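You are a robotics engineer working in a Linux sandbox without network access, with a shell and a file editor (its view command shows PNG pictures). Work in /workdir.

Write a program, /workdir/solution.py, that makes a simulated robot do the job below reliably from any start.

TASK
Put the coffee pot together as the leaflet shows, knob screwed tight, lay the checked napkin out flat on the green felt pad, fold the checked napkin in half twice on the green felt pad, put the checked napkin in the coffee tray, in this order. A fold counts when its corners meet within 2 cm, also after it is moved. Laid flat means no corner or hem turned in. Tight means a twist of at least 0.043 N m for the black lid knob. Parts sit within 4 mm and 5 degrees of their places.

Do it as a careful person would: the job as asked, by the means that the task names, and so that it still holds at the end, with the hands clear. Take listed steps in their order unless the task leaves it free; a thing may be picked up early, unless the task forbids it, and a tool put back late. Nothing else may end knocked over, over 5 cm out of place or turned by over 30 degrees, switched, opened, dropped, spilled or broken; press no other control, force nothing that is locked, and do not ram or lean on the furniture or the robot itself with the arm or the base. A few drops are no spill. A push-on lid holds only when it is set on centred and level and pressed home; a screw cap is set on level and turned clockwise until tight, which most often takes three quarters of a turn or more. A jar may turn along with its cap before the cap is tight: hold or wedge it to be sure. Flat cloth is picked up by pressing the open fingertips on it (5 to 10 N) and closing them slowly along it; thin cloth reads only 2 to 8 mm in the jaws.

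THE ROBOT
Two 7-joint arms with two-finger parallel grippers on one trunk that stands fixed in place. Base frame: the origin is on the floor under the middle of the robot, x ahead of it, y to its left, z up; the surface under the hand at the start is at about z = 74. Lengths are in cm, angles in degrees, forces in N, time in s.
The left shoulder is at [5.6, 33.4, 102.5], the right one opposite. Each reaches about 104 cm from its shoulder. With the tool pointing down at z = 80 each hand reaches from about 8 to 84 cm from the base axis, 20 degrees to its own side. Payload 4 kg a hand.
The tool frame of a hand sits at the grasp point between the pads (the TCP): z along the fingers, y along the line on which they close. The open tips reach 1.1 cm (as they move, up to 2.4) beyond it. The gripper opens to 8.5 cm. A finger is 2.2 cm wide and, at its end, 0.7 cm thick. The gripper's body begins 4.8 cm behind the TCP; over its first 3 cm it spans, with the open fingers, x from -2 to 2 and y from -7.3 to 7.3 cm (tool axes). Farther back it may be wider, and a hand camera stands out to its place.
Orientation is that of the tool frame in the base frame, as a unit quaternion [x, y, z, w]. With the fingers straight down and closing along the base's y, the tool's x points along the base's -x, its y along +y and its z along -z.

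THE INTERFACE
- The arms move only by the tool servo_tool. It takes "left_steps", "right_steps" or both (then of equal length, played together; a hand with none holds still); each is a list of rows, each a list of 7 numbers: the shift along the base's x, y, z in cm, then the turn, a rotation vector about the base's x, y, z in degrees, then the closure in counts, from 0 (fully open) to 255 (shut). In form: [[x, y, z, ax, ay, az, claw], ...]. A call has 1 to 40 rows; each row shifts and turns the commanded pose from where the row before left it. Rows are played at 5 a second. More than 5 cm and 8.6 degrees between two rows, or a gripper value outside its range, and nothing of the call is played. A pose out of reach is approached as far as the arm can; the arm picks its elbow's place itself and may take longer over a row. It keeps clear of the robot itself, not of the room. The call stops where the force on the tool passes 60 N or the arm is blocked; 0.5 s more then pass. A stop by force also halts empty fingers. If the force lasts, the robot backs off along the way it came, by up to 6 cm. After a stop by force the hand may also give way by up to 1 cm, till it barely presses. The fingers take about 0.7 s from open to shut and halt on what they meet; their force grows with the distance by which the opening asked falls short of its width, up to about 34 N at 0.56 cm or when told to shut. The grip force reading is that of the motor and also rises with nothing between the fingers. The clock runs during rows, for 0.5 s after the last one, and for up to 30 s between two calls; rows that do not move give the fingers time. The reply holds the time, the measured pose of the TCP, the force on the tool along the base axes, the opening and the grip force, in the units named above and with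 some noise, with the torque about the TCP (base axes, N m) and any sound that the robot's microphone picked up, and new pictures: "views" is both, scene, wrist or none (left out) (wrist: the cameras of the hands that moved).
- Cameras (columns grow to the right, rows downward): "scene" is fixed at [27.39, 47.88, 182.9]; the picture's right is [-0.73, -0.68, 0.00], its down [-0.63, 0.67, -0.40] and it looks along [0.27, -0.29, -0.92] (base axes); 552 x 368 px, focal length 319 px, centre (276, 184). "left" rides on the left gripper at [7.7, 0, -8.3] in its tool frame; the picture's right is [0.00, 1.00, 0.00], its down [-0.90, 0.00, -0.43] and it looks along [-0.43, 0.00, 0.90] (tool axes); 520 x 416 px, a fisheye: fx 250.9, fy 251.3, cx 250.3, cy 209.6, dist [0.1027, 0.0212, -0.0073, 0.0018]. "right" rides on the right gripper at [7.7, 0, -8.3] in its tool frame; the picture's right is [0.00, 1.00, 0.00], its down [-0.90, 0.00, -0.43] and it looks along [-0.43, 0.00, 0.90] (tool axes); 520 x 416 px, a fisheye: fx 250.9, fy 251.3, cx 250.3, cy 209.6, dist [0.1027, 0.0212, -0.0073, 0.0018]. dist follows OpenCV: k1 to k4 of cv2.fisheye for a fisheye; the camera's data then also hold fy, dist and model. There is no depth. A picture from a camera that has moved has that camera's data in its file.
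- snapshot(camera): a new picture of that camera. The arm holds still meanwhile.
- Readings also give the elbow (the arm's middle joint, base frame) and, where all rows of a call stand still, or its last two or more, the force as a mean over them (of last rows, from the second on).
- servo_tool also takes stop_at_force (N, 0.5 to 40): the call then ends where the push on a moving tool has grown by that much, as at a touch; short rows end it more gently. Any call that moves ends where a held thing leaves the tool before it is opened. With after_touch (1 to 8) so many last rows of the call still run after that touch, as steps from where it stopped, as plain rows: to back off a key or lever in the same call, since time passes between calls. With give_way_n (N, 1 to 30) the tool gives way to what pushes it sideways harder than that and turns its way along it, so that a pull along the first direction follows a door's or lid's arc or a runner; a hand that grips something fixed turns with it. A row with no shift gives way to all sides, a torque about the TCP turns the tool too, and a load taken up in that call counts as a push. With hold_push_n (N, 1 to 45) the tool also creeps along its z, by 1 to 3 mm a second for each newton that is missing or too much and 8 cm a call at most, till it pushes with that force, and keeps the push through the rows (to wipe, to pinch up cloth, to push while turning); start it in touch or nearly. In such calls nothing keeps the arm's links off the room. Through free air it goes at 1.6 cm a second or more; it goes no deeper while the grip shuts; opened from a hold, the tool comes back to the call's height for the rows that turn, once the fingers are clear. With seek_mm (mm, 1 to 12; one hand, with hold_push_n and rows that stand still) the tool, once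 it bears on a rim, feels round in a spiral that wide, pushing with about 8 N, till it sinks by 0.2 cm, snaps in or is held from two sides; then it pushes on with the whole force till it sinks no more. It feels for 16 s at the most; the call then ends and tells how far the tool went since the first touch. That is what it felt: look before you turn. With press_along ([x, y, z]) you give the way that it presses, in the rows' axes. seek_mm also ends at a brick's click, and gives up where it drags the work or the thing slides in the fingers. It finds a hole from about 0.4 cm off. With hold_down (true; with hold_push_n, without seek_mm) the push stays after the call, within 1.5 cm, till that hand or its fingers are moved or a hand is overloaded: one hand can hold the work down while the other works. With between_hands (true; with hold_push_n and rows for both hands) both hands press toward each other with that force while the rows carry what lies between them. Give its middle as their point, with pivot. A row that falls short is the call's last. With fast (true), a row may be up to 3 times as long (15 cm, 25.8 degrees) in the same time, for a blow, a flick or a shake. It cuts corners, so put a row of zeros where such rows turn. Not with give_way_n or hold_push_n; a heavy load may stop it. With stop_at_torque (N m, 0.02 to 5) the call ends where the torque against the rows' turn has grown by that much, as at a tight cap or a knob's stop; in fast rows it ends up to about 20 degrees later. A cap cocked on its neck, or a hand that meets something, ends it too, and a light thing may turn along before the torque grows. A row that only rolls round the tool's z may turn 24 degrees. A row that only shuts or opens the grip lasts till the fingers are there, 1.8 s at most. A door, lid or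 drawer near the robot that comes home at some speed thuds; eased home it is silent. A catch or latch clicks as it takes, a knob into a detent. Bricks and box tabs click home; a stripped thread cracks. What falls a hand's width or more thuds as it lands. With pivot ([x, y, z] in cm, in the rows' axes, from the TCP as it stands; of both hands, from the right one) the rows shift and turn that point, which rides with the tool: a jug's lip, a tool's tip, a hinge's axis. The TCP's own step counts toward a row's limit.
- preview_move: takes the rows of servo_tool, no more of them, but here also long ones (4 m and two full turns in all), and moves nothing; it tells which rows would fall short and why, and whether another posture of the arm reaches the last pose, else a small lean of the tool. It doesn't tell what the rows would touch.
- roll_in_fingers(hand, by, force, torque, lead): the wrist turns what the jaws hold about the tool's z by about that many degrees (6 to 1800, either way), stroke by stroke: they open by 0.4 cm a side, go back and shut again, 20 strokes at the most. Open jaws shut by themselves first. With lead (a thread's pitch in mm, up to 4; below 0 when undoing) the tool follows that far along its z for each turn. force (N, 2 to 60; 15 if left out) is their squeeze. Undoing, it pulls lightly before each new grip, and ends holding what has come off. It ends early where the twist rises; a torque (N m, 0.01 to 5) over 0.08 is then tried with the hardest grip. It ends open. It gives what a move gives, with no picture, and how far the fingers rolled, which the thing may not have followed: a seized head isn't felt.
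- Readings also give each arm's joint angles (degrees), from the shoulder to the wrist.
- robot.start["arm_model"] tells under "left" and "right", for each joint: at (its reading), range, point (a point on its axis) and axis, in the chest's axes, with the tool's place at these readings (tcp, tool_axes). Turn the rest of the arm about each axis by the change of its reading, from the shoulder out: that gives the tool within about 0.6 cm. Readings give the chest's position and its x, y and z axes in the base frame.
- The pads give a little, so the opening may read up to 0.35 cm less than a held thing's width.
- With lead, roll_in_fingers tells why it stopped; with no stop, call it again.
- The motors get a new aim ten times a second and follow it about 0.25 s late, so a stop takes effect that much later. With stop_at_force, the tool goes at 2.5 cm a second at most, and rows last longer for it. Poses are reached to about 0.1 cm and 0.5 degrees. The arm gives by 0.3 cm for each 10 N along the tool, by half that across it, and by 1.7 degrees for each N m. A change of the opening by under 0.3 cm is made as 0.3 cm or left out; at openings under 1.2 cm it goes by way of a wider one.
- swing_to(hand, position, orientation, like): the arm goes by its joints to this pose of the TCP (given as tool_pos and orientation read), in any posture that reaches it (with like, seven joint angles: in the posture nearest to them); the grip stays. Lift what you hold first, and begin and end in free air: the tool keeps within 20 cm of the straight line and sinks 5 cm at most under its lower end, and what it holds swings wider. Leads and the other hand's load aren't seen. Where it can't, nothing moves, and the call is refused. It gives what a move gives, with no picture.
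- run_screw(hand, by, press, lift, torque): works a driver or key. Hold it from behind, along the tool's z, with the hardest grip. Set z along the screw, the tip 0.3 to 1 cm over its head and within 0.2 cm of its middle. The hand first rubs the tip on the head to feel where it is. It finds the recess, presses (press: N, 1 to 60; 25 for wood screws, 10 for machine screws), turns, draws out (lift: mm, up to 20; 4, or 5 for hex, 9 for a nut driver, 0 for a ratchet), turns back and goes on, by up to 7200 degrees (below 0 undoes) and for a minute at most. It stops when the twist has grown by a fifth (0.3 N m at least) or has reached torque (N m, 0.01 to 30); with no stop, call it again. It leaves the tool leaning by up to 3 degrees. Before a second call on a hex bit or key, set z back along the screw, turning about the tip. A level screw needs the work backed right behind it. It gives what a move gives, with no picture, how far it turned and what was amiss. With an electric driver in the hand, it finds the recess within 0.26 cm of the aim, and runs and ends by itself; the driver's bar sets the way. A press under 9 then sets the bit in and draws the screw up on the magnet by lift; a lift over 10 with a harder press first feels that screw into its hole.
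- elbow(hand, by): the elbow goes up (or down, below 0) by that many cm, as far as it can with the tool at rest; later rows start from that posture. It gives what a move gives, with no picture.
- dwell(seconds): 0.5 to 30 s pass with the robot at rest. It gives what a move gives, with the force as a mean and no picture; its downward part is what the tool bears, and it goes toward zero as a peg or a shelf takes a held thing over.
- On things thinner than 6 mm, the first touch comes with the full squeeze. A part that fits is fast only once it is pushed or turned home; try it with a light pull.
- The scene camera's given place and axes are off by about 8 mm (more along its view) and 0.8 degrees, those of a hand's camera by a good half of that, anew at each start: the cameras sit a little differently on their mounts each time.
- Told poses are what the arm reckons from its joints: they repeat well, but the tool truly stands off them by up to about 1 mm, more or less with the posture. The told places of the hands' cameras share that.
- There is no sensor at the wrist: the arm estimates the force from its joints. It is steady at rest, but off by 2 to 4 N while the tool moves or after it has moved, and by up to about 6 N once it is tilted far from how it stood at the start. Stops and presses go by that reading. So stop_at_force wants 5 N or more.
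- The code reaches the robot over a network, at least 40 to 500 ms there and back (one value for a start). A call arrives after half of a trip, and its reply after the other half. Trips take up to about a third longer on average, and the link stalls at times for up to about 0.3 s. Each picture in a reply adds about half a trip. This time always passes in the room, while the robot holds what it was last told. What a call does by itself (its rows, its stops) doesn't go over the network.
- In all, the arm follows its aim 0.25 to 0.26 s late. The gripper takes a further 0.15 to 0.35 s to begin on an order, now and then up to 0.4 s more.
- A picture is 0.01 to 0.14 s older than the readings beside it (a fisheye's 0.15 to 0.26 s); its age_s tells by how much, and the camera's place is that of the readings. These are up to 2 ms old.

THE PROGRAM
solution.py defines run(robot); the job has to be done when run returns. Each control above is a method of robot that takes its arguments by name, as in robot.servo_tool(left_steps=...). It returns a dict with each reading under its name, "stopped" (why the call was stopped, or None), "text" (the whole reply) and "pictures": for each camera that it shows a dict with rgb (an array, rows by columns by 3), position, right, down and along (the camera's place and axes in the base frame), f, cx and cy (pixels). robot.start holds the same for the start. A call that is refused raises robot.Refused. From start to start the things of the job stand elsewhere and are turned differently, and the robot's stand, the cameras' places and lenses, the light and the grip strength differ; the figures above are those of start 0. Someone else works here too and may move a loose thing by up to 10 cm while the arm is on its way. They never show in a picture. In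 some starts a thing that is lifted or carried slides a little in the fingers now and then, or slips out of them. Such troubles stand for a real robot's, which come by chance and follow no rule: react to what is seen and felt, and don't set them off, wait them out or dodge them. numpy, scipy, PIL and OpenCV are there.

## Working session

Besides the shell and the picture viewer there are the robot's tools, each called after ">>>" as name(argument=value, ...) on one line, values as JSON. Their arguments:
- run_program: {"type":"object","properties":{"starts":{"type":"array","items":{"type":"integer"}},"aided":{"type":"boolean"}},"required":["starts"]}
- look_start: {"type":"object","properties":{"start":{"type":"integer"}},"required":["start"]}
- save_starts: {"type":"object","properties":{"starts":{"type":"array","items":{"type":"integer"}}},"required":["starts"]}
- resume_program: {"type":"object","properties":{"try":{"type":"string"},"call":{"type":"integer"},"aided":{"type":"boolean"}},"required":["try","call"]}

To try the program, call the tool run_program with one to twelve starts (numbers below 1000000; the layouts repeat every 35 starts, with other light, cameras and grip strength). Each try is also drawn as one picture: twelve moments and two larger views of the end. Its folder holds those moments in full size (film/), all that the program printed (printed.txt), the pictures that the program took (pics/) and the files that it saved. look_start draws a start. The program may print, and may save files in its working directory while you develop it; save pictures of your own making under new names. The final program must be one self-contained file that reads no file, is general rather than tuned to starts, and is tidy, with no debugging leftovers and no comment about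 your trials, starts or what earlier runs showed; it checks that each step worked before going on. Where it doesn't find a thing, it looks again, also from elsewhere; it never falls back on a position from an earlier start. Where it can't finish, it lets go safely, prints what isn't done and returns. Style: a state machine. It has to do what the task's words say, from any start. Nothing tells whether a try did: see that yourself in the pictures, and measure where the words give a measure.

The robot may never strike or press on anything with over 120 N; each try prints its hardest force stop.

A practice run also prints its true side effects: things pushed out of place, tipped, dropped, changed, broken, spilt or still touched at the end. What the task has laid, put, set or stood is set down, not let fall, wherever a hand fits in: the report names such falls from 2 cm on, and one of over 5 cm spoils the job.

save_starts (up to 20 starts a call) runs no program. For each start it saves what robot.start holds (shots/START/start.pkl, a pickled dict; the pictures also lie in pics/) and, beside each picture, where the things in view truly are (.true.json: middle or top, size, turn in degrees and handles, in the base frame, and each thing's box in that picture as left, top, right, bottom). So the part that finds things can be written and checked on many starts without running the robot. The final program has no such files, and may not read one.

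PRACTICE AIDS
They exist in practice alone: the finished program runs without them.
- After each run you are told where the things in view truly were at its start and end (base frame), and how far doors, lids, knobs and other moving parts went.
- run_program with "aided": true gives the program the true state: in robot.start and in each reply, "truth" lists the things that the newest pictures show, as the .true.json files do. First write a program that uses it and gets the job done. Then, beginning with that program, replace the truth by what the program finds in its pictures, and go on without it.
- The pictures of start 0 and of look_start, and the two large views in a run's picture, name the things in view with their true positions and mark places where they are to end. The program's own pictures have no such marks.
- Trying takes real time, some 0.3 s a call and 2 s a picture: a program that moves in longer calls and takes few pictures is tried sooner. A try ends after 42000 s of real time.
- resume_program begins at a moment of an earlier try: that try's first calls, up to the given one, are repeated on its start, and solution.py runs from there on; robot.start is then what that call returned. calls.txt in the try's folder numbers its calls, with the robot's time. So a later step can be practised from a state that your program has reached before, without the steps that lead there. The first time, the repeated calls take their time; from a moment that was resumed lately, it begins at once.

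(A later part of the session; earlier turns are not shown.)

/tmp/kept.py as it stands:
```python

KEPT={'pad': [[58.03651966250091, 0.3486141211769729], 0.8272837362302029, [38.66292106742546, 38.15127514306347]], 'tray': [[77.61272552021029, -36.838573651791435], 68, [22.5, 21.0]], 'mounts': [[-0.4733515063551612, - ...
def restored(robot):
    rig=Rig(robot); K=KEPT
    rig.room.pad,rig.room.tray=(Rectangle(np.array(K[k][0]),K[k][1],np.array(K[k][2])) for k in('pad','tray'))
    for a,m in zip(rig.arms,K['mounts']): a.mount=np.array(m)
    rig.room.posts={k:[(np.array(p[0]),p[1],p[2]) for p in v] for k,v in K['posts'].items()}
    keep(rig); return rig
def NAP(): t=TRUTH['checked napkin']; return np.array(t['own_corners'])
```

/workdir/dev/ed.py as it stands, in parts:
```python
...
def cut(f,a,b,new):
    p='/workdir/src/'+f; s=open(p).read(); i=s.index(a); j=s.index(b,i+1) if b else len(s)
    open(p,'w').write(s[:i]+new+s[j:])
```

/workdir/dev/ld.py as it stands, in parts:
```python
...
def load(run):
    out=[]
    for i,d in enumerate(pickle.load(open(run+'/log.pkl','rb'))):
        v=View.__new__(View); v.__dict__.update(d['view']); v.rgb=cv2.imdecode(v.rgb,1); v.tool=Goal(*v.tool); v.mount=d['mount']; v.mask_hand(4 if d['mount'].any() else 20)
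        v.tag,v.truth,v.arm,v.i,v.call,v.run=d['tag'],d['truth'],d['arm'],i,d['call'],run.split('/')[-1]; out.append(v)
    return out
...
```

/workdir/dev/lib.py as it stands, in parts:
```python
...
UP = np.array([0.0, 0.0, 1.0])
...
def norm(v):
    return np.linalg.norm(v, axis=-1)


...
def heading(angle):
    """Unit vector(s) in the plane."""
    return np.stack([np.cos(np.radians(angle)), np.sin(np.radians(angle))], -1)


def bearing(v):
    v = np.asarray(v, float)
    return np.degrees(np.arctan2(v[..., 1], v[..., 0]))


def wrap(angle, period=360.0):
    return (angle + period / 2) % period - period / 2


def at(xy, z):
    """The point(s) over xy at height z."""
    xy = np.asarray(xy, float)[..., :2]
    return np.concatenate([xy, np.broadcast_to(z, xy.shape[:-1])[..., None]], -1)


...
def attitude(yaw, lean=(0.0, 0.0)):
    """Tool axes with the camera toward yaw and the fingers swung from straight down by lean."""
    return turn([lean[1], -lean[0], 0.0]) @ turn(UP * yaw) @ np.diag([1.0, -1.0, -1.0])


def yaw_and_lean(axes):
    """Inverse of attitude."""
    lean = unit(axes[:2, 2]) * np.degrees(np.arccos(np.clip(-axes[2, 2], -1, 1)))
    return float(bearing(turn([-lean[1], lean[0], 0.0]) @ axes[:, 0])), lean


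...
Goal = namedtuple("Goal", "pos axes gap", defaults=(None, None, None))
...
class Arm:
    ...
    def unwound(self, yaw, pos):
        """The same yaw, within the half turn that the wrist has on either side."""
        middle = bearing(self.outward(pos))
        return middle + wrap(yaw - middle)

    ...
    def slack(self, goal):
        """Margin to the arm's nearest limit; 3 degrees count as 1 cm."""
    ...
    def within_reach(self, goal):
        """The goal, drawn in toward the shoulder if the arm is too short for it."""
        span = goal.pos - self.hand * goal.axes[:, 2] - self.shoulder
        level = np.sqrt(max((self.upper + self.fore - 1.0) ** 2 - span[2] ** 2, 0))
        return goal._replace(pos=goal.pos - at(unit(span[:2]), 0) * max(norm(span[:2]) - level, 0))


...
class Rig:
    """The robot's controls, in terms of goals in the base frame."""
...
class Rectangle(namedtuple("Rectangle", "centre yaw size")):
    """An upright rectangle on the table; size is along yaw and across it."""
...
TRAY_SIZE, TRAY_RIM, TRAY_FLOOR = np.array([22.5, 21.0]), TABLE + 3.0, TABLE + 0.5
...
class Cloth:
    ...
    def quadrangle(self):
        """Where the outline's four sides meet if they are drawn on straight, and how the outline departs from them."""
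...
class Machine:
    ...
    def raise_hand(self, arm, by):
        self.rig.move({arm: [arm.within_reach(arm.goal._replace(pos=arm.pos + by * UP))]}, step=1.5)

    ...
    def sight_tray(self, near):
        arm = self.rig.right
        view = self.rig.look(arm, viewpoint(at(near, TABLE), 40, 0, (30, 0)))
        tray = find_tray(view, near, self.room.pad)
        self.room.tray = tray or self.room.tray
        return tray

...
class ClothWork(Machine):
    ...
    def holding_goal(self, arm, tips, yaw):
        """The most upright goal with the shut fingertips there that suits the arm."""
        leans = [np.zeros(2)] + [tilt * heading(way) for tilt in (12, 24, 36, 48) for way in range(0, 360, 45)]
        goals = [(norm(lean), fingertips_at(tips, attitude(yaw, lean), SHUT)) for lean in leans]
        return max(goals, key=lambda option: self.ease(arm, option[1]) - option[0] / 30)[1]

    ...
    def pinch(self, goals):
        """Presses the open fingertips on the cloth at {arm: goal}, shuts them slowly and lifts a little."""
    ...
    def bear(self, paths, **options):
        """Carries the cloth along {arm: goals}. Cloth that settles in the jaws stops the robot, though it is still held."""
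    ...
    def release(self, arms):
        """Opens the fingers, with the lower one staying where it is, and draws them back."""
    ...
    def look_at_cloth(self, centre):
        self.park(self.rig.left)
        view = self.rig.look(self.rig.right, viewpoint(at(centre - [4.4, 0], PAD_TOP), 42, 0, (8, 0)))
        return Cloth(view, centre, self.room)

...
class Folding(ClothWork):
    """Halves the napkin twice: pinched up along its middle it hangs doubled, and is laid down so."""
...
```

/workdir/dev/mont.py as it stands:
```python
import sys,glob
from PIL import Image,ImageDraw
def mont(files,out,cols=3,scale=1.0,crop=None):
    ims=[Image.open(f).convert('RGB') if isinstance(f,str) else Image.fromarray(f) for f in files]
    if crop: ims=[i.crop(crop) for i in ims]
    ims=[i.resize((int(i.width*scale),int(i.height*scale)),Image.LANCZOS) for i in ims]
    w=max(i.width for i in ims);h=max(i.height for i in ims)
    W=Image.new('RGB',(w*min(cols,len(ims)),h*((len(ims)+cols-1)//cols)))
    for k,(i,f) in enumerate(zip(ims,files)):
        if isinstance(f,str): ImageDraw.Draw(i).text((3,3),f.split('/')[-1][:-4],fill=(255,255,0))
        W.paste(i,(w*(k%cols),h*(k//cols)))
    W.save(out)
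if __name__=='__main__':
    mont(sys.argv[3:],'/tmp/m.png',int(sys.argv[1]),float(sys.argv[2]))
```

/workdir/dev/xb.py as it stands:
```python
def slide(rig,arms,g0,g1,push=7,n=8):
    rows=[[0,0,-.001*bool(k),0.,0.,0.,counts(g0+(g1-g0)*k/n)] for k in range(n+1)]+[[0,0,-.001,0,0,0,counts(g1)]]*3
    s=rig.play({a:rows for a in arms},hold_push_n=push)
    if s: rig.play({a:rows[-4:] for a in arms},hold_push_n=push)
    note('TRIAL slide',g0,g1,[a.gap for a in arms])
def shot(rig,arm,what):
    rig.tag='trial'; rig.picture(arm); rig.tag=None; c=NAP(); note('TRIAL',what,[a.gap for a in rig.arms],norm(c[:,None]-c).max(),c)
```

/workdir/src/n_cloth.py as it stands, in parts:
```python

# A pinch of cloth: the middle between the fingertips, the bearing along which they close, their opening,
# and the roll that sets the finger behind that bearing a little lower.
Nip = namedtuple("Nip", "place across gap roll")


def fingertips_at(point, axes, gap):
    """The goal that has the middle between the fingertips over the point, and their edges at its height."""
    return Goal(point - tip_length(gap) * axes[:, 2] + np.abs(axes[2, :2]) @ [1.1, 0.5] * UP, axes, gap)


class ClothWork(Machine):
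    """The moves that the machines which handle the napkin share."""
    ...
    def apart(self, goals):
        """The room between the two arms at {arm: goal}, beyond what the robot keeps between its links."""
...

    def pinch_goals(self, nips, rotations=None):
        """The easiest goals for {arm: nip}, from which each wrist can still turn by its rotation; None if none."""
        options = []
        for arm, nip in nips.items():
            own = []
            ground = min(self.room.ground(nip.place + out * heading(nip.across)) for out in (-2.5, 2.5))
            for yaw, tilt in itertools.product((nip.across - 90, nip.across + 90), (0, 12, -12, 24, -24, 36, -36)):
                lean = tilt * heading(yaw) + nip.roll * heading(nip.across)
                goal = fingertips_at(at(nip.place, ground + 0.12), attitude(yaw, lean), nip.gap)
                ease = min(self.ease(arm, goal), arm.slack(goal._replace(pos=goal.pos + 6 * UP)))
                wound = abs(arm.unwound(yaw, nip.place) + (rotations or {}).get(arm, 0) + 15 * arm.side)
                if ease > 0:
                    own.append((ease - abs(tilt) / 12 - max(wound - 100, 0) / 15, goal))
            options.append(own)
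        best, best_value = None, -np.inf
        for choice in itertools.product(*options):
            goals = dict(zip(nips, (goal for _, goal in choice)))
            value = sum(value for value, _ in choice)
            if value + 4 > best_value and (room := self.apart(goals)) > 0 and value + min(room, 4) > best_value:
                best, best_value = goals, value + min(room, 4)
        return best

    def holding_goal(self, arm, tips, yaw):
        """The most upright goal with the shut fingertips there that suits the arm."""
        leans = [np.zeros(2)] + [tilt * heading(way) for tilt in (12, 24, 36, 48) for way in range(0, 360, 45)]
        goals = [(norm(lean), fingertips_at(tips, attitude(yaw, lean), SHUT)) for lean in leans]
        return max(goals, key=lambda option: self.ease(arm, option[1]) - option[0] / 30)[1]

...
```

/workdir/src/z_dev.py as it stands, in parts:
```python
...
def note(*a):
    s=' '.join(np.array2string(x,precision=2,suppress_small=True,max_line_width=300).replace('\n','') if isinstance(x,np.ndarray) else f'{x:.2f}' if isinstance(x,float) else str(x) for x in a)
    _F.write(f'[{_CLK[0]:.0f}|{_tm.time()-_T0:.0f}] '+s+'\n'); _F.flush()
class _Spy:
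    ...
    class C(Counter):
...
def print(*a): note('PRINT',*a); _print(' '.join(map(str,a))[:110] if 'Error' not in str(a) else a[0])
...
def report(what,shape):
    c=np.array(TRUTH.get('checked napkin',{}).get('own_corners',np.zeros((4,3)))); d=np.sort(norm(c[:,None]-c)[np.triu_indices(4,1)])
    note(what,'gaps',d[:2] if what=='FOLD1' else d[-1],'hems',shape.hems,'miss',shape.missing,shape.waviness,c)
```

```bash
cd /workdir && cat src/f_cloth.py src/o_fold.py src/y_run.py src/z_dev.py src/d_table.py; cat dev/res.sh dev/mk.sh dev/lg.sh dev/t_side.py dev/ed.py
```

```text
# ---------------------------------------------------------------- seeing the napkin

SIDE, CHECK, STRIPE = 31.2, 3.9, 1.1

# A point of the outline: the bearing from it into the cloth, how much it looks like a corner of the napkin
# (0 to 1), and how many of that corner's two hems are striped.
Tip = namedtuple("Tip", "place inward likeness stripes")


class Quadrangle(namedtuple("Quadrangle", "corners hems missing waviness")):
    """Corners, anticlockwise from the near right one; side lengths; how much of each corner's tip is not
    seen; and how far the outline strays from the sides."""

    @property
    def centre(self):
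        return self.corners.mean(0)

    @property
    def yaw(self):
        return float(wrap(bearing(np.roll(self.corners, -1, 0) - self.corners), 90).mean())


def cloth_mask(chart, rgb, seen, on_pad):
    """The cells that hang together with the napkin's red stripes and are neither felt nor wood; None if none."""
    rgb = chart.blur(rgb, 0.12)
    red, light = redness(rgb), lightness(rgb)
    stripes = seen & (red - chart.blur(red, 0.9) > 0.012) & (red > np.median(red[seen & ~on_pad]) + 0.03)
    stripes &= largest(chart.depth(~stripes) < 1.7)
    if stripes.sum() * chart.cell ** 2 < 12:
        return None
    away = chart.depth(~stripes)
    felt = on_pad & (greenness(rgb) > 0.5 * np.percentile(np.r_[greenness(rgb)[on_pad & seen], 0.2], 90))
    labels = np.full(seen.shape, cv2.GC_PR_BGD, np.uint8)
    labels[chart.depth(away < 2.2) > 1.9] = cv2.GC_PR_FGD
    labels[chart.depth(away < 2.0) > 2.6] = cv2.GC_FGD
    labels[(away > 5.5) | felt | ~seen] = cv2.GC_BGD
    features = np.clip(np.stack([60 * light - 150, 110 + 600 * yellowness(rgb), 110 + 400 * red], -1), 0, 255)
    cv2.grabCut(features.astype(np.uint8), labels, None, None, None, 3, cv2.GC_INIT_WITH_MASK)
    on_wood = (labels % 2 == 1) & ((away < 1) | (light > np.percentile(light[stripes], 20) - 0.2))
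    mask = np.where(on_pad, seen & ~felt & (away < 5.5), on_wood)
    return ndimage.binary_fill_holes(largest(chart.blur(mask, 0.22) > 0.5))


class Cloth:
    """The napkin as one picture shows it from above."""

    def __init__(self, view, centre, room):
        self.chart = chart = Chart(centre, 34, 0.15)
        ground, pad = at(chart.xy, PAD_TOP + 0.1), room.pad
        rgb, seen = view.colours(ground)
        x, y = np.moveaxis(chart.xy - pad.centre, -1, 0)
        table = (x > -pad.size[0] / 2 - 2) & ((x < 24) | (y < -14))
        clear = (np.abs(room.tray.beyond(chart.xy)) > 1.2) & (chart.depth(chart.blur(blueness(rgb), 0.4) < 0.2) > 1.0)
        self.mask = cloth_mask(chart, rgb, seen & table & clear, pad.beyond(chart.xy) < -0.3)
        if self.mask is None:
            raise Trouble("the napkin is not in sight")
        self.red = redness(rgb)
        self.cells = chart.xy[self.mask]
        self.area, self.centre = len(self.cells) * chart.cell ** 2, self.cells.mean(0)
        self.outline = chart.xy[self.mask & (chart.depth(self.mask) < 1.2 * chart.cell)]
        self.whole = chart.read(chart.depth(seen), self.outline).min() > 0.5

    def tips(self):
        """The points of the outline, sharpest first."""
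        reach = 3.0
        disc = norm(Chart((0, 0), reach, self.chart.cell).xy) < reach
        angles = 360 * self.chart.read(cv2.filter2D(self.mask.astype(np.float32), -1, disc / disc.sum()), self.outline)
        tips = []
        while angles.min() < 155:
            place = self.outline[np.argmin(angles)]
            tips.append(self.match_corner(place, bearing(self.cells[norm(self.cells - place) < 5.5].mean(0) - place)))
            angles[norm(self.outline - place) < 3.5] = 360
        return tips

    def match_corner(self, place, inward):
        """Lays the pattern of each of the napkin's corners, with its two hems, over this point of the outline."""
        cell, before, size, play = 0.25, 4, 42, 12
        along = (np.arange(size) - before + 0.5) * cell
        u, v = np.meshgrid(along, along, indexing="ij")
        body = (np.minimum(u, v) > 0.2) & (u + v > 3)
        hems = np.sign(np.minimum(u, v)) * (np.abs(np.abs(np.minimum(u, v)) - 0.65) < 0.35) * (u + v > 3)
        lines = [(along % CHECK < STRIPE) if striped else (along % CHECK > CHECK - STRIPE) for striped in (0, 1)]
        wide = (np.moveaxis(np.indices((size + play + 6,) * 2), 0, -1) - before - play + 0.5) * cell
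        red = np.where(self.mask, np.clip(self.red, *np.percentile(self.red[self.mask], [20, 95])),
                       np.median(self.red[self.mask]))
        best = Tip(place, float(inward), 0.0, 0)
        for angle in inward + np.arange(-24, 25, 3):
            points = place + wide @ heading(np.array([angle - 45, angle + 45]))
            edges = cv2.matchTemplate(self.chart.read(self.mask, points), np.float32(hems / (hems > 0).sum()), cv2.TM_CCORR)
            patch = self.chart.read(red, points)
            for first, second in itertools.product((0, 1), (0, 1)):
                pattern = np.float32(lines[first][:, None] + 1.0) * np.float32(lines[second] + 1.0)
                match = cv2.matchTemplate(patch, pattern, cv2.TM_CCOEFF_NORMED, mask=body.astype(np.uint8))
                likeness = float((np.nan_to_num(match, posinf=0) * np.maximum(edges, 0)).max())
                if likeness > best.likeness:
                    best = best._replace(likeness=likeness, stripes=first + second)
        return best

    def quadrangle(self):
        """Where the outline's four sides meet if they are drawn on straight, and how the outline departs from them."""
        box = Rectangle.around(self.outline)
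        corners = box.place(box.size / 2 * np.array([[-1, -1], [1, -1], [1, 1], [-1, 1]]))
        for band in (3.5, 1.5, 0.8):
            corners = np.array([self.meeting_point(corners[k], corners[[k - 1, (k + 1) % 4]], band) for k in range(4)])
        hems = np.roll(corners, -1, 0) - corners
        offsets = self.outline[:, None] - corners
        off_hem = np.abs(np.einsum("nkd,kd->nk", offsets, heading(bearing(hems) + 90))).min(1)
        between = norm(offsets).min(1) > 4.5
        return Quadrangle(corners, norm(hems), norm(offsets).min(0), off_hem[between].max(initial=0))

    def meeting_point(self, corner, neighbours, band):
        normals, levels = [], []
        for span in neighbours - corner:
            axes = heading(bearing(span) + np.array([0, 90]))
            along, aside = ((self.outline - corner) @ axes.T).T
            near = (along > 0.11 * norm(span)) & (along < 5 + 0.3 * norm(span)) & (np.abs(aside) < band)
            if near.sum() < 12:
                return corner
            slope, offset = np.polyfit(along[near], aside[near], 1)
            normals.append(axes[1] - slope * axes[0])
            levels.append(normals[-1] @ corner + offset)
        return np.linalg.lstsq(normals, levels)[0]


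class Folding(ClothWork):
    """Halves the napkin twice: pinched up along its middle it hangs doubled, and is laid down so."""

    duty = "folding the napkin twice"

    def halve(self, middles, end, way, lean):
        """Lifts the napkin by the middles {arm: place} of two sides and lays it along the bearing way, the fold at end."""
        def station(back, height, tilt):
            return {arm: fingertips_at(at(end - back * heading(way) + offsets[arm], PAD_TOP + height),
                                       turn(tilt * at(heading(way + 90), 0)) @ turn(swing * UP) @ goal.axes, SHUT)
                    for arm, goal in goals.items()}

        centre = np.mean(list(middles.values()), 0)
        swing = wrap(way + 90 - bearing(np.subtract(*middles.values())), 180)
        nips = {arm: Nip(middle + 1.7 * unit(centre - middle), way - swing, 4.0, 0.0) for arm, middle in middles.items()}
        offsets = {arm: turn(swing * UP)[:2, :2] @ (nip.place - centre) for arm, nip in nips.items()}
        goals = self.pinch_goals(nips)
        if not goals:
            raise Trouble("the napkin's middle is out of reach")
        note([yaw_and_lean(g.axes) for g in goals.values()], self.apart(goals))
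        self.pinch(goals)
        self.bear({arm: [Goal(goal.pos + 15 * UP), station(16, 17, 0)[arm]] for arm, goal in goals.items()}, step=2.5, rest=4)
        stations = [station(15.5, 14.5, 0), station(8, 8, lean / 2), station(0, 0.6, lean)]
        note([(self.apart(s), [self.ease(a, g) for a, g in s.items()]) for s in stations])
        self.bear({arm: [each[arm] for each in stations] for arm in goals}, step=2)
        self.release(goals)

    def begin(self):
        return self.fold_once

    def fold_once(self):
        corners = self.look_at_cloth(self.pad.centre).quadrangle().corners
        self.halve({self.rig.left: corners[2:].mean(0), self.rig.right: corners[:2].mean(0)}, self.pad.centre + [-13, -1], 180, 45)
        return self.fold_twice

    def fold_twice(self):
        shape = self.look_at_cloth(self.pad.centre).quadrangle()
        report("FOLD1", shape)
        corners = shape.corners
        self.halve({self.rig.left: corners[[0, 3]].mean(0), self.rig.right: corners[1:3].mean(0)}, self.pad.centre + [-7, -5], -90, 35)
        return self.stow

    def stow(self):
        arm, tray = self.rig.right, self.room.tray
        shape = self.look_at_cloth(self.pad.centre).quadrangle()
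        report("FOLD2", shape)
        along = bearing(shape.centre - shape.corners[2])
        outward = bearing(arm.outward(tray.centre))
        outward += wrap(tray.yaw + 45 - outward, 90)
        goals = self.pinch_goals({arm: Nip(shape.corners[2] + 2.0 * heading(along), along, 5.0, 3.0)}, {arm: outward - along})
        self.pinch(goals)
        self.bear({arm: [Goal(arm.pos + at(6 * heading(along), 12)), Goal(arm.pos + at(14 * heading(along), 23))]}, step=2)
        yaw = yaw_and_lean(arm.axes)[0] + outward - along
        def station(out, height):
            return self.holding_goal(arm, at(tray.centre + out * heading(outward), TRAY_FLOOR + height), yaw)
        self.bear({arm: [station(9, 27), station(9, 22)]}, step=2.5, rest=4)
        self.bear({arm: [station(8.5, 19), station(0, 11), station(-8, 1.2)]}, step=1.5)
        self.release([arm])
        self.sight_tray(tray.centre)
        report("TRAY", shape)
        return None


def run(robot):
    rig = Rig(robot)
    for machine in (Bearings(rig), Assembly(rig)):
        if not machine.run():
            print("Not done:", machine.duty)
            return


# ---- development only
import pickle as _pk, time as _tm, traceback as _tb
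_LOG=[]; _F=open('log.txt','w'); _T0=_tm.time(); TRUTH={}; _CLK=[0]
def note(*a):
    s=' '.join(np.array2string(x,precision=2,suppress_small=True,max_line_width=300).replace('\n','') if isinstance(x,np.ndarray) else f'{x:.2f}' if isinstance(x,float) else str(x) for x in a)
    _F.write(f'[{_CLK[0]:.0f}|{_tm.time()-_T0:.0f}] '+s+'\n'); _F.flush()
class _Spy:
    def __init__(s,r):
        s._r=r; s.Refused=r.Refused; s.start=dict(r.start); s.n=0
        if 'left_tool_pos' not in s.start: s.start.update(r.dwell(seconds=.5)); s.n=1
        if 'arm_model' not in s.start: s.start['arm_model']=_MODEL
        s._truth(s.start)
    def _truth(s,r):
        t=r.get('truth')
        if isinstance(t,dict): t=t.get('things')
        for a in t or []: TRUTH[a['name']]=a
    def __getattr__(s,k):
        f=getattr(s._r,k)
        def g(**kw):
            r=f(**kw); s.n+=1; s._truth(r)
            if k!='snapshot' and 'clock' in r:
                _CLK[0]=r['clock']
                hs=[h for h in('left','right') if h+'_steps' in kw or kw.get('hand')==h] or ['left','right']
                note(f'   #{s.n}',k,{a:b for a,b in kw.items() if 'steps' not in a and a not in('orientation','like','position','hand')} or '',*[f"|{h[0]} {r[h+'_tool_pos']} F{r[h+'_contact_force']} T{r[h+'_torque'][2]} g{r[h+'_finger_gap']} q{np.round(r[h+'_joint angles']).astype(int).tolist()}" for h in hs],('STOP '+r['stopped'][:90]) if r['stopped'] else '',
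                  ' / '.join(l for l in r['text'].split('\n') if not l.startswith(('left','right','clock','chest','truth')))[:400])
            return r
        return g
_pic=Rig.picture
def _picture(s,arm):
    v=_pic(s,arm); import sys
    f=sys._getframe(1); tag=[]
    while f and len(tag)<4: tag.append(f.f_code.co_name); f=f.f_back
    d=dict(v.__dict__); d['tool']=tuple(v.tool); d.pop('free'); d['rgb']=cv2.imencode('.png',v.rgb)[1]
    _LOG.append(dict(view=d,arm=arm.name,mount=arm.mount.copy(),tag=getattr(s,'tag',None) or '<'.join(tag),truth=dict(TRUTH),call=s.robot.n)); note(f'   #{s.robot.n} pic',len(_LOG)-1,arm.name,_LOG[-1]['tag'])
    return v
Rig.picture=_picture
_NAMES={'pot':'blue enamel pot','filter chamber':'filter chamber','tamper':'coffee tamper','water sieve':'water sieve','lid':'enamel lid','knob':'black lid knob'}
def err(part,centre,arm=None):
    t=TRUTH.get(_NAMES[part.name]); return None if t is None else np.r_[(centre-t['centre'])@(np.eye(3) if arm is None else arm.axes),t['tilt']]
def _wrap(cls):
    import functools
    r=cls.run
    class C(Counter):
        def __setitem__(s,k,v): note('STATE',k,v); Counter.__setitem__(s,k,v)
    def run(s): s.visits=C(); return r(s)
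    cls.run=run
_wrap(Machine)
_print=print
def print(*a): note('PRINT',*a); _print(' '.join(map(str,a))[:110] if 'Error' not in str(a) else a[0])
_run=run
def run(robot):
    try: _run(_Spy(robot))
    except Exception: note(_tb.format_exc()); print(_tb.format_exc()[-600:])
    finally: _pk.dump(_LOG,open('log.pkl','wb')); note('end'); _F.flush()
_MODEL={'left': {'point': [[6.0, 33.0, -12.84], [5.62, 33.38, 0.0], [13.08, 41.57, 17.9], [20.69, 48.84, 36.13], [36.96, 36.12, 33.21], [45.36, 29.88, 31.55], [45.38, 29.89, 14.81]], 'tcp': [45.4, 29.91, 0.6]}, 'right': {'point': [[6.0, -33.0, -12.84], [6.3, -33.45, 0.0], [11.54, -30.74, 20.2], [15.99, -27.03, 40.44], [29.9, -12.36, 35.34], [37.18, -5.12, 32.73], [37.25, -5.12, 15.98]], 'tcp': [37.31, -5.14, 1.78]}}
def keep(rig): note('KEEP',repr(dict(pad=[np.array(a).tolist() for a in rig.room.pad],tray=[np.array(a).tolist() for a in rig.room.tray],mounts=[a.mount.tolist() for a in rig.arms],posts={k:[(np.array(p[0]).tolist(),float(p[1]),float(p[2])) for p in v] for k,v in rig.room.posts.items()})))
def report(what,shape):
    c=np.array(TRUTH.get('checked napkin',{}).get('own_corners',np.zeros((4,3)))); d=np.sort(norm(c[:,None]-c)[np.triu_indices(4,1)])
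    note(what,'gaps',d[:2] if what=='FOLD1' else d[-1],'hems',shape.hems,'miss',shape.missing,shape.waviness,c)


# ---------------------------------------------------------------- the pad and the tray

class Rectangle(namedtuple("Rectangle", "centre yaw size")):
    """An upright rectangle on the table; size is along yaw and across it."""

    @classmethod
    def around(cls, xy):
        centre, size, yaw = cv2.minAreaRect(np.asarray(xy, np.float32))
        swapped = round((yaw - wrap(yaw, 90)) / 90) % 2
        return cls(np.array(centre), wrap(yaw, 90), np.array(size[::-1] if swapped else size))

    @property
    def axes(self):
        return heading(np.array([self.yaw, self.yaw + 90]))

    def place(self, local):
        return self.centre + np.asarray(local) @ self.axes

    def beyond(self, xy):
        """How far places lie outside; negative inside."""
        return (np.abs((np.asarray(xy)[..., :2] - self.centre) @ self.axes.T) - self.size / 2).max(-1)

    def sides(self, count):
        """Points along the four sides, and the outward direction at each."""
        normals = np.repeat(heading(np.arange(4) * 90), count, 0)
        along = np.tile(np.linspace(-0.88, 0.88, count), 4)[:, None] * normals[:, ::-1]
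        return self.place((normals + along) * self.size / 2), normals @ self.axes


def find_pad(view):
    """The green patch on the table, roughly, or None."""
    chart = Chart(view.on_plane(view.middle, PAD_TOP), 60, 0.4)
    rgb, seen = view.colours(at(chart.xy, PAD_TOP))
    green = largest(chart.depth(seen & (chart.blur(greenness(rgb), 0.4) > 0.1)) > 1.0)
    if green.sum() * chart.cell ** 2 < 300:
        return None
    return Rectangle.around(chart.xy[chart.depth(~green) < 1.0])


def calibrate(views, pad):
    """Fits a camera's mount and the pad to the pad's edges as seen with the hand turned several ways.

    Returns the mount, the pad and the typical misfit.
    """
    def rectangle(state):
        return Rectangle(state[6:8], state[8], state[9:])

    def misfit(state, edges):
        gaps = []
        for view, pixels in zip(views, edges):
            view.remount(state[:6])
            gaps.append(rectangle(state).beyond(view.on_plane(pixels, PAD_TOP)))
        return np.concatenate(gaps + [0.1 * state[:6]])

    state = np.r_[np.zeros(6), pad.centre, pad.yaw, pad.size]
    for reach in (2.0, 1.0, 0.7):
        points, outward = rectangle(state).sides(40)
        edges = []
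        for view in views:
            view.remount(state[:6])
            pixels, found = falling_edges(view, at(points, PAD_TOP), at(outward, 0), reach,
                                          lambda rgb: rgb[..., 1] - rgb[..., 0], 6)
            beside, _ = view.colours(at(points[:, None] + outward[:, None] * [[-reach], [reach]], PAD_TOP))
            edges.append(pixels[found & (greenness(beside[:, 0]) > 0.08) & (blueness(beside[:, 1]) < 0.1)])
        fit = least_squares(misfit, state, args=(edges,), loss="cauchy", f_scale=reach / 8)
        state = fit.x
    return state[:6], rectangle(state), np.median(np.abs(fit.fun)) if len(fit.fun) > 150 else np.inf


TRAY_SIZE, TRAY_RIM, TRAY_FLOOR = np.array([22.5, 21.0]), TABLE + 3.0, TABLE + 0.5


def find_tray(view, centre, pad):
    """The tray, known by its light, narrow rim around wood yellower than the table; None if it is not in sight."""
    chart = Chart(centre, 36, 0.2)
    rgb, seen = view.colours(at(chart.xy, TRAY_RIM))
    seen &= pad.beyond(chart.xy) > 0
    light = lightness(rgb)
    ridge = seen * np.tanh((chart.blur(light, 0.15) - chart.blur(light, 0.7)) / 0.06)
    yellow = seen * np.tanh((yellowness(rgb) - np.median(yellowness(rgb)[seen])) / 0.05)
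    best, best_value = None, 0.0
    for yaw in range(-90, 90, 2):
        beyond = Rectangle(np.zeros(2), yaw, TRAY_SIZE).beyond(Chart((0, 0), 16, chart.cell).xy)
        rim, floor = np.abs(beyond + 0.3) < 0.25, beyond < 0
        place, value = chart.peak(cv2.filter2D(ridge, -1, rim / rim.sum()) + cv2.filter2D(yellow, -1, floor / floor.sum()))
        if value > best_value:
            best, best_value = Rectangle(place, yaw, TRAY_SIZE), value
    note("tray", best, best_value)
    return best if best_value > 1.2 else None
#!/bin/bash
# res.sh RUN file... : dev build for resume_program from RUN
r=$1; shift
{ echo; echo -n "KEPT="; grep -h KEEP /workdir/runs/$r/log.txt | tail -1 | sed 's/.*KEEP //'; cat <<'P'
def restored(robot):
    rig=Rig(robot); K=KEPT
    rig.room.pad,rig.room.tray=(Rectangle(np.array(K[k][0]),K[k][1],np.array(K[k][2])) for k in('pad','tray'))
    for a,m in zip(rig.arms,K['mounts']): a.mount=np.array(m)
    rig.room.posts={k:[(np.array(p[0]),p[1],p[2]) for p in v] for k,v in K['posts'].items()}
    keep(rig); return rig
def NAP(): t=TRUTH['checked napkin']; return np.array(t['own_corners'])
P
} > /tmp/kept.py; /workdir/dev/mk.sh /tmp/kept.py "$@"
#!/bin/bash
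# usage: mk.sh [experiment files]  -> dev build of solution.py
cd /workdir; cat $(ls src/[a-y]_*.py) "$@" src/z_dev.py > solution.py; cat $(ls src/[a-y]_*.py) > dev/lib.py; python3 -m py_compile solution.py && wc -l solution.py
#!/bin/bash
# compact log: lg.sh run [width]
grep -v ' pic ' /workdir/runs/$1/log.txt -h | sed -e 's/servo_tool//; s/ q\[[^]]*\]//g; s/|[0-9]*\] */] /; s/, /,/g; s/  */ /g' -e "s/'//g" | cut -c1-${2:-200}
from t_seq import *
V=[v for r in runs(*sys.argv[1:]) for v in sorted(load(r)[1:],key=lambda v:v.tag!="trial")]
mont([v.rgb[130:370,110:390] if v.tag=='trial' else draw(v,14,.1,outline=False)[0][20:260] for v in V],'/workdir/dev/o.png',5,1.1)
def sub(f,*pairs):
    p='/workdir/src/'+f; s=open(p).read()
    for a,b in zip(pairs[::2],pairs[1::2]):
        if s.count(a)!=1: print('!!',f,s.count(a),'matches for',a[:70])
        s=s.replace(a,b)
    open(p,'w').write(s)
def cut(f,a,b,new):
    p='/workdir/src/'+f; s=open(p).read(); i=s.index(a); j=s.index(b,i+1) if b else len(s)
    open(p,'w').write(s[:i]+new+s[j:])
```

```bash
cd /workdir && ls runs | tail -8; ls runs/036_start3; dev/lg.sh 036_start3 250 | head -30
```

```text
029_start3
030_start3
031_start3
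032_start3
033_start3
034_start3
035_start3
036_start3
calls.txt
film
film.png
log.pkl
log.txt
pics
printed.txt
solution.py
[0] KEEP {pad: [[58.03651966250091,0.3486141211769729],0.8272837362302029,[38.66292106742546,38.15127514306347]],tray: [[77.61272552021029,-36.838573651791435],68,[22.5,21.0]],mounts: [[-0.4733515063551612,-0.053271134845556255,0.09344462992299006,0.
[401] #1 |r [51.63,0.37,106.94] F[0.3,-1.9,1.0] T0.04 g8.52 
[401] TRIAL [(45.12577643138712,array([-8.46663395,-8.50388791])),(-44.874223568612955,array([-17.00777583, 16.93326789]))] 1.62
[405] #3 |r [62.17,-16.11,82.71] F[-2.7,-0.7,-0.2] T-0.11 g5.8 
[409] #4 |l [47.71,-14.74,82.63] F[2.1,2.4,-1.4] T0.03 g5.8 
[411] #5 |l [47.8,-14.76,76.65] F[1.5,0.5,-0.9] T0.06 g5.8 |r [62.15,-16.01,76.67] F[-1.7,0.2,0.8] T0.02 g5.8 
[428] #6 {hold_push_n: 7} |l [47.71,-14.82,76.95] F[-0.8,4.4,7.4] T0.11 g0.15 |r [62.22,-16.0,77.03] F[-1.2,0.0,8.4] T0.07 g0.0 
[429] #7 |l [47.7,-14.62,79.05] F[1.1,0.7,-2.3] T-0.29 g0.15 |r [62.07,-16.01,79.18] F[-0.4,0.0,-1.7] T0.11 g0.0 
[429] pinched [0.15,0.0]
[429] Traceback (most recent call last):
 File "solution.py",line 1667,in run
 try: _run(_Spy(robot))
 ~~~~^^^^^^^^^^^^^
 File "solution.py",line 1613,in run
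 fold2(rig,M); stow(rig,M)
 ~~~~~^^^^^^^
 File "solution.py",line 1593,in fold2
 G=M.pinch_goals(N); note(TRIAL,[yaw_and_lean(g.axes) for g in G.values()],M.apart(G)); M.pinch(G); shot(rig,R,lifted); shot(rig,L,)
 ~~~~~~~^^^
 File "solution.py",line 1303,in pinch
 self.check_hold(goals)
 ~~~~~~~~~~~~~~~^^^^^^^
 File "solution.py",line 1307,in check_hold
 raise Trouble("the fingers do not hold the cloth")
<run_path>.Trouble: the fingers do not hold the cloth

[429] PRINT 1613,in run
 fold2(rig,M); stow(rig,M)
 ~~~~~^^^^^^^
 File "solution.py",line 1593,in fold2
```

```bash
cd /workdir && sed -n 1,135p src/m_job.py; cat dev/t_seq.py dev/x_cloth.py dev/x2.py
```

```text
# ---------------------------------------------------------------- the state machine

class Machine:
    """Each state is a method that does one step, checks it and returns the next state."""

    patience = 8

    def __init__(self, rig):
        self.rig, self.room = rig, rig.room
        self.visits = Counter()

    def run(self):
        """Runs from the state begin to the end; False where a state has been tried too often."""
        state = self.begin
        while state is not None:
            self.visits[state.__name__] += 1
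            if self.visits[state.__name__] > self.patience:
                with contextlib.suppress(Trouble, self.rig.robot.Refused):
                    self.abandon()
                return False
            try:
                state = state()
            except (Trouble, self.rig.robot.Refused) as trouble:
                print("%s: %s" % (state.__name__, trouble))
                state = self.recover
        return True

    def abandon(self):
        for arm in self.rig.arms:
            self.free_hand(arm)

    def raise_hand(self, arm, by):
        self.rig.move({arm: [arm.within_reach(arm.goal._replace(pos=arm.pos + by * UP))]}, step=1.5)

    def free_hand(self, arm):
        self.rig.grip(arm, min(arm.gap + 1.5, OPEN))
        self.raise_hand(arm, 8)

    def search_shift(self, state):
        """Nothing at first; then ever other and wider steps aside, for a state that looks for something."""
        return 4 * min(self.visits[state] - 1, 3) * heading(130 * self.visits[state])

    def sight_tray(self, near):
        arm = self.rig.right
        view = self.rig.look(arm, viewpoint(at(near, TABLE), 40, 0, (30, 0)))
        tray = find_tray(view, near, self.room.pad)
        self.room.tray = tray or self.room.tray
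        return tray

    def rest_goal(self, arm):
        beside = 0.0 if self.room.pad is None else self.room.pad.centre[1]
        return Goal(np.array([48.0, beside + 36 * arm.side, TABLE + 34]), attitude(0, (14, 0)), OPEN)

    def park(self, arm):
        if norm(arm.pos - self.rest_goal(arm).pos) > 2:
            self.rig.travel(arm, self.rest_goal(arm))
        if abs(arm.joints[2]) > 25:
            self.rig.swing(arm, self.rest_goal(arm))


class Bearings(Machine):
    """Finds the pad and calibrates both hand cameras on it."""

    duty = "finding the green pad"

    def begin(self):
        for arm in self.rig.arms:
            self.rig.swing(arm, self.rest_goal(arm))
        return self.seek_pad

    def recover(self):
        return self.begin

    def seek_pad(self):
        ahead = np.array([58.0, (0, 15, -15)[(self.visits["seek_pad"] - 1) % 3], TABLE])
        self.room.pad = find_pad(self.rig.look(self.rig.right, viewpoint(ahead, 44)))
        return self.seek_pad if self.room.pad is None else self.calibrate_camera

    def calibrate_camera(self):
        arm = self.rig.left if self.rig.right.mount.any() else self.rig.right
        middle = at(self.room.pad.centre, PAD_TOP)
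        views = [self.rig.look(arm, viewpoint(middle, distance, yaw * arm.side, lean))
                 for distance, yaw, lean in ((34, 80, (8, 8 * arm.side)), (34, -70, (8, 0)), (42, 0, (14, 0)))]
        mount, pad, misfit = calibrate(views, find_pad(views[-1]) or self.room.pad)
        if misfit > 0.1 or np.abs(mount).max() > 3:
            raise Trouble("the pad's edges do not fit")
        arm.mount, self.room.pad = mount, pad
        return self.seek_tray if arm is self.rig.right else None

    def seek_tray(self):
        if not self.sight_tray(self.room.pad.centre + [22, -32] + self.search_shift("seek_tray")):
            return self.seek_tray
        self.park(self.rig.right)
        return self.calibrate_camera


class Assembly(Machine):
    """Stacks the parts on the pot in the leaflet's order with the left hand, and screws the knob tight."""

    duty = "putting the coffee pot together"

    def __init__(self, rig):
        super().__init__(rig)
        self.arm = rig.left
        self.stack = [POT]
        self.feet = {}
        self.spout = heading(0)
        self.held = None
        self.sag = 0.0
        self.set_in = self.threaded = False

    @property
    def part(self):
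        return LEAFLET[len(self.stack) - 1]

    @property
    def stack_top(self):
        return TABLE + max(part.seat + part.height for part in self.stack)

    def record(self, part, foot):
        self.feet[part] = foot
        self.room.posts[part.name] = [(foot, part.radius, foot[2] + part.height)]
        if part is POT:
            self.room.posts[part.name] += [(foot[:2] + out * self.spout, 1.5, foot[2] + part.height)
                                           for out in (-8.7, -6.5, 6.5, 8.7)]

    def holding(self, part):
        return self.arm.asked_gap == SHUT and -0.3 < self.arm.gap - part.grasp.width < 0.5

    def held_pose(self):
        """The held part's foot and axis in the base frame."""
        foot, axis = self.held
        return self.arm.pos + self.arm.axes @ foot, self.arm.axes @ axis
from ld import *
def padof(v): return Rectangle(np.array(v.truth['green felt pad']['top'][:2]),0,np.array([39,38.5]))
def roomof(v):
    r=Room(); r.pad=padof(v); t=v.truth['coffee tray']; r.tray=Rectangle(np.array(t.get('top',t.get('centre'))[:2]),t['yaw'],TRAY_SIZE); return r
def clothof(v): return Cloth(v,np.array(v.truth['checked napkin']['centre'][:2]),roomof(v))
def draw(v,half=25,cell=.255,centre=None,outline=True):
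    t=v.truth['checked napkin']; ch=Chart(t['centre'] if centre is None else centre,half,cell)
    im=disp(v.colours(at(ch.xy,74.5))[0])
    def px(p): i,j=im.shape[0]-1-(np.asarray(p)[:2]-ch.corner)/ch.cell; return int(round(j)),int(round(i))
    if outline:
        try:
            c=clothof(v)
            for p in c.outline[::3]: cv2.circle(im,px(p),0,(255,255,0))
        except Trouble: pass
    for k,c in enumerate(t['own_corners']):
        p=px(v.on_plane(v.project(np.array(c)),74.5)); cv2.circle(im,p,3,(0,0,255),1); cv2.putText(im,str(k),(p[0]+4,p[1]+10),0,.4,(0,0,255),1)
    return label(im,f"{v.run[4:]} #{v.call} {t['lies_open']}"),px
if __name__=='__main__':
    rows=[[draw(v)[0] for v in load(r) if 'look_at_cloth' in v.tag][int(sys.argv[1]):int(sys.argv[2])] for r in runs(*sys.argv[3:])]
    n=max(map(len,rows)); mont([im for r in rows for im in r+[rows[0][0]*0]*(n-len(r))],'/workdir/dev/o.png',n,1)


def fake_pot(rig):
    t=TRUTH['blue enamel pot']; c=np.array(t['centre'][:2])
    rig.room.posts['pot']=[(c,5.5,86.),(c,4.6,94),(c,1.5,97)]+[(c+o*heading(t['yaw']),1.5,86.) for o in(-8.7,-6.5,6.5,8.7)]
def run(robot):
    rig=Rig(robot); Bearings(rig).run(); fake_pot(rig); keep(rig)
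    Spreading.patience=10
    print('spread',Spreading(rig).run())
def run(robot):
    rig=restored(robot); Spreading.patience=5
    print(Spreading(rig).run()); Folding.patience=1
    print(Folding(rig).run())
```

```bash
cd /workdir/dev && cat > /tmp/e.py <<'E'
from ed import *
cut('n_cloth.py','# A pinch of cloth','def fingertips_at','''# A pinch of cloth: the middle between the fingertips, the bearing along which they close, their opening,
# the roll that sets the finger behind that bearing a little lower, and the tilts to its right that are allowed.
Nip = namedtuple("Nip", "place across gap roll tilts", defaults=(0.0, (0, 12, -12, 24, -24, 36, -36)))


''')
cut('n_cloth.py','    def pinch_goals','    def holding_goal','''    def pinch_options(self, arm, nip, rotation):
        """(merit, goal) for each way in which the arm can make the nip and then turn its wrist by the rotation."""
        ground = min(self.room.ground(nip.place + out * heading(nip.across)) for out in (-2.5, 2.5))
        for yaw, tilt in itertools.product((nip.across - 90, nip.across + 90), nip.tilts):
            lean = tilt * heading(nip.across - 90) + nip.roll * heading(nip.across)
            middle = nip.place + np.clip(tilt / 12, -1, 1) * heading(nip.across - 90)
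            goal = fingertips_at(at(middle, ground + 0.12), attitude(yaw, lean), nip.gap)
            ease = min(self.ease(arm, goal), arm.slack(goal._replace(pos=goal.pos + 6 * UP)))
            wound = abs(arm.unwound(yaw, nip.place) + rotation + 15 * arm.side)
            if ease > 0:
                yield ease - abs(tilt) / 12 - max(wound - 100, 0) / 15, goal

    def pinch_goals(self, nips, rotations=None):
        """The easiest goals for {arm: nip}, from which each wrist can still turn by its rotation; None if none."""
        options = [list(self.pinch_options(arm, nip, (rotations or {}).get(arm, 0))) for arm, nip in nips.items()]
        best, best_value = None, -np.inf
        for choice in itertools.product(*options):
            goals = dict(zip(nips, (goal for _, goal in choice)))
            value = sum(value for value, _ in choice)
            if value + 4 > best_value and (room := self.apart(goals)) > 0 and value + min(room, 4) > best_value:
                best, best_value = goals, value + min(room, 4)
        return best

''')
E
PYTHONPATH=. python3 /tmp/e.py; ./mk.sh; cat ld.py | head -30
cat > t_plan.py <<'E'
from ld import *
import pickle,json
class FR:
    def __init__(s,n): s.start=pickle.load(open(f'/workdir/shots/{n}/start.pkl','rb'))
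def rigof(n):
    rig=Rig(FR(n)); T={}
    for f in glob.glob(f'/workdir/shots/{n}/pics/*.true.json'):
        j=json.load(open(f)); j=j['things'] if isinstance(j,dict) else j
        for a in j: T[a['name']]=a
    r=rig.room; r.pad=Rectangle(np.array(T['green felt pad']['top'][:2]),0,np.array([39,38.5])); t=T['coffee tray']; r.tray=Rectangle(np.array(t.get('top',t.get('centre'))[:2]),t['yaw'],TRAY_SIZE)
    t=T.get('blue enamel pot') or dict(centre=r.pad.centre+[7,25],yaw=0); c=np.array(t['centre'][:2])
    r.posts['pot']=[(c,5.5,86.),(c,4.6,94),(c,1.5,97)]+[(c+o*heading(t['yaw']),1.5,86.) for o in(-8.7,-6.5,6.5,8.7)]
    return rig
if __name__=='__main__':
  for n in range(0,20,2):
    rig=rigof(n); M=ClothWork(rig); L,R=rig.arms; p=rig.room.pad.centre
    near,far=p+[-14,-16.6],p+[1.6,-16.6]
    W=Nip(far+1.5*heading(135),225,6.2,0,(-2,)); out=[]
    for nip in (Nip(near+2*heading(45),135,6),Nip(near+[1.5,2.5],90,3.5),Nip(near+[1,1.6],0,4)):
        g=M.pinch_goals({L:nip,R:W}); out.append(g and ([np.round(np.r_[yaw_and_lean(x.axes)]).astype(int).tolist() for x in g.values()],round(float(M.apart(g)),1)))
    print(n,p,out)
E
python3 t_plan.py
```

```text
1633 solution.py
import pickle,glob,sys
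sys.path.insert(0,'/workdir/dev')
import builtins; builtins.note=lambda *a:None
from lib import *
import lib
from mont import mont
np.set_printoptions(precision=2,suppress=True,linewidth=200)
def load(run):
    out=[]
    for i,d in enumerate(pickle.load(open(run+'/log.pkl','rb'))):
        v=View.__new__(View); v.__dict__.update(d['view']); v.rgb=cv2.imdecode(v.rgb,1); v.tool=Goal(*v.tool); v.mount=d['mount']; v.mask_hand(4 if d['mount'].any() else 20)
        v.tag,v.truth,v.arm,v.i,v.call,v.run=d['tag'],d['truth'],d['arm'],i,d['call'],run.split('/')[-1]; out.append(v)
    return out
def runs(*pre): return [r for p in pre for r in sorted(glob.glob(f'/workdir/runs/{p}*' if '_' not in p else f'/workdir/runs/{p}'),key=lambda s:int(s.split('start')[-1]))]
def label(im,s,y=12): im=np.ascontiguousarray(im); cv2.putText(im,s,(3,y),0,.45,(0,0,0),3); cv2.putText(im,s,(3,y),0,.45,(255,255,0),1); return im

def loadcal(run):
    V=load(run); M=pickle.load(open('/workdir/dev/mounts.pkl','rb'))
    for v in V:
        if not v.mount.any(): v.remount(M[run.split('start')[-1],v.arm][0]); v.mask_hand(4)
    return V
def disp(a): return np.ascontiguousarray(np.clip(a,0,255).astype(np.uint8)[::-1,::-1])
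0 [58.  15.3] [None, ([[0, 36, 0], [-45, 1, -1]], 1.3), ([[-90, 0, -36], [-45, 1, -1]], 1.1)]
2 [63.  10.3] [None, ([[0, 36, 0], [-45, 1, -1]], 1.3), ([[-90, 0, -36], [-45, 1, -1]], 1.1)]
4 [58.   0.3] [([[45, 17, 17], [-45, 1, -1]], 0.4), ([[0, 36, 0], [-45, 1, -1]], 1.3), ([[-90, 0, -36], [-45, 1, -1]], 1.1)]
6 [58.   5.3] [([[45, 17, 17], [-45, 1, -1]], 0.2), ([[0, 36, 0], [-45, 1, -1]], 1.3), ([[-90, 0, -36], [-45, 1, -1]], 1.1)]
8 [58.  -4.7] [([[45, 17, 17], [-45, 1, -1]], 0.3), ([[0, 36, 0], [-45, 1, -1]], 1.3), ([[-90, 0, -36], [-45, 1, -1]], 1.1)]
10 [63.  10.3] [None, ([[0, 36, 0], [-45, 1, -1]], 1.3), ([[-90, 0, -36], [-45, 1, -1]], 1.1)]
12 [58.   5.3] [([[45, 17, 17], [-45, 1, -1]], 0.2), ([[0, 36, 0], [-45, 1, -1]], 1.3), ([[-90, 0, -36], [-45, 1, -1]], 1.1)]
14 [58.  -4.7] [([[45, 17, 17], [-45, 1, -1]], 0.3), ([[0, 36, 0], [-45, 1, -1]], 1.3), ([[-90, 0, -36], [-45, 1, -1]], 1.1)]
16 [58.   5.3] [([[45, 17, 17], [-45, 1, -1]], 0.2), ([[0, 36, 0], [-45, 1, -1]], 1.3), ([[-90, 0, -36], [-45, 1, -1]], 1.1)]
18 [58.  15.3] [None, ([[0, 36, 0], [-45, 1, -1]], 1.3), ([[-90, 0, -36], [-45, 1, -1]], 1.1)]
```

```bash
cd /workdir && cat > dev/x8.py <<'E'
def wnip(tip,inward,depth): return Nip(tip+depth*heading(inward),inward+90,2*(depth+1.1)+1,0,(-2,))
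def fold2(rig,M):
    L,R=rig.arms; pad=rig.room.pad
    q=M.look_at_cloth(pad.centre).quadrangle(); C=q.corners
    N={L:Nip(C[0]+[1.5,2.3],90+q.yaw,3.1),R:wnip(C[1],135+q.yaw,1.3)}
    G=M.pinch_goals(N); note('TRIAL',[yaw_and_lean(g.axes) for g in G.values()],M.apart(G)); M.pinch(G); shot(rig,R,'lifted'); shot(rig,L,'')
    base=pad.centre+[-6,-8]-C[:2].mean(0)
    def go(*S,**k): M.bear({a:[a.within_reach(Goal(g.pos+at(base+[0,y],z),g.axes)) for y,z in S] for a,g in G.items()},**k)
    go((6,20),(0,33),step=2.5,rest=5); shot(rig,R,'hang')
    go((0,28),(15.6,13.5),step=1.5); shot(rig,R,'half'); go((7,6.5),step=1.5,rest=2); shot(rig,R,'near')
    c=NAP(); free=c[np.argsort(c[:,2])[:2]].mean(0)[:2]; note('TRIAL open loop error',free-(C[1]+base)); base=free-C[1]
    go((1,2),(0,.3),step=1); M.release(G)
    report('FOLD2',M.look_at_cloth(pad.centre).quadrangle())
def stow(rig,M,depth=1.8):
    L,R=rig.arms; tray=rig.room.tray
    q=M.look_at_cloth(rig.room.pad.centre).quadrangle(); along=135+q.yaw
    outward=bearing(R.outward(tray.centre)); outward+=wrap(tray.yaw+45-outward,90)
    G=M.pinch_goals({R:wnip(q.corners[1],along,depth)},{R:outward-along}); M.pinch(G); g=G[R]; shot(rig,R,'lifted')
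    M.bear({R:[Goal(R.pos+at(5*heading(along),10)),Goal(R.pos+at(10*heading(along),22))]},step=2,rest=3); shot(rig,R,'hang')
    yaw=yaw_and_lean(R.axes)[0]+outward-along
    def st(out,h): return M.holding_goal(R,at(tray.centre+out*heading(outward),TRAY_FLOOR+h),yaw)
    M.bear({R:[st(9,26),st(9,21)]},step=2.5,rest=4)
    M.bear({R:[st(9,19),st(0,11),st(-8.5,1.2)]},step=1.5); shot(rig,R,'laid'); M.release([R]); M.raise_hand(R,8); M.sight_tray(tray.centre); c=NAP(); note('TRIAL tray',norm(c[:,None]-c).max(),c)
def run(robot):
    rig=restored(robot); M=Folding(rig)
    fold2(rig,M); stow(rig,M)
E
dev/res.sh 027_start3 dev/xb.py dev/x8.py
```

```text
1675 solution.py
```

>>> resume_program(try="027_start3", call=133, aided=true)

```text
start 3: the program ran to its end; ended at 503 s after 36 calls; force stops 0; side effects: none; picture: runs/037_start3/film.png
truly, at the start (base frame, cm): blue enamel pot middle [65.5, 25.6, 80.0], turned 5.0 degrees; filter chamber middle [74.2, 49.6, 78.0], turned -169.0 degrees; coffee tamper middle [51.0, 38.2, 76.7], turned -113.0 degrees; water sieve middle [55.7, 50.9, 74.9], turned -74.0 degrees; enamel lid middle [47.4, 23.9, 75.5], turned 102.0 degrees; black lid knob middle [43.2, 39.4, 75.1], turned 148.0 degrees; checked napkin middle [47.8, -29.4, 75.9], its own corners [[45.2, -19.9, 74.1], [38.5, -26.3, 74.2], [52.6, -30.5, 77.5], [50.9, -24.6, 74.7]], 19% lying open; green felt pad top [58.0, 0.3, 74.4], turned -90.0 degrees; coffee tray top [77.7, -37.0, 74.5], turned -113.0 degrees; coffee tray middle [77.7, -37.0, 75.5], turned -113.0 degrees
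truly, at the end (base frame, cm): blue enamel pot middle [65.5, 25.6, 80.0], turned 5.0 degrees; filter chamber middle [74.2, 49.6, 78.0], turned -169.0 degrees; coffee tamper middle [51.0, 38.2, 76.7], turned -113.0 degrees; water sieve middle [55.7, 50.9, 74.9], turned -74.0 degrees; enamel lid middle [47.4, 23.9, 75.5], turned 102.0 degrees; black lid knob middle [43.2, 39.4, 75.1], turned 148.0 degrees; checked napkin middle [80.5, -28.5, 76.0], its own corners [[93.0, -25.8, 74.1], [72.9, -11.6, 75.2], [95.1, -31.2, 75.5], [69.6, -40.0, 75.7]], 39% lying open; green felt pad top [58.0, 0.3, 74.4], turned -90.0 degrees; coffee tray top [77.7, -37.0, 74.5], turned -113.0 degrees; coffee tray middle [77.7, -37.0, 75.5], turned -113.0 degrees
```

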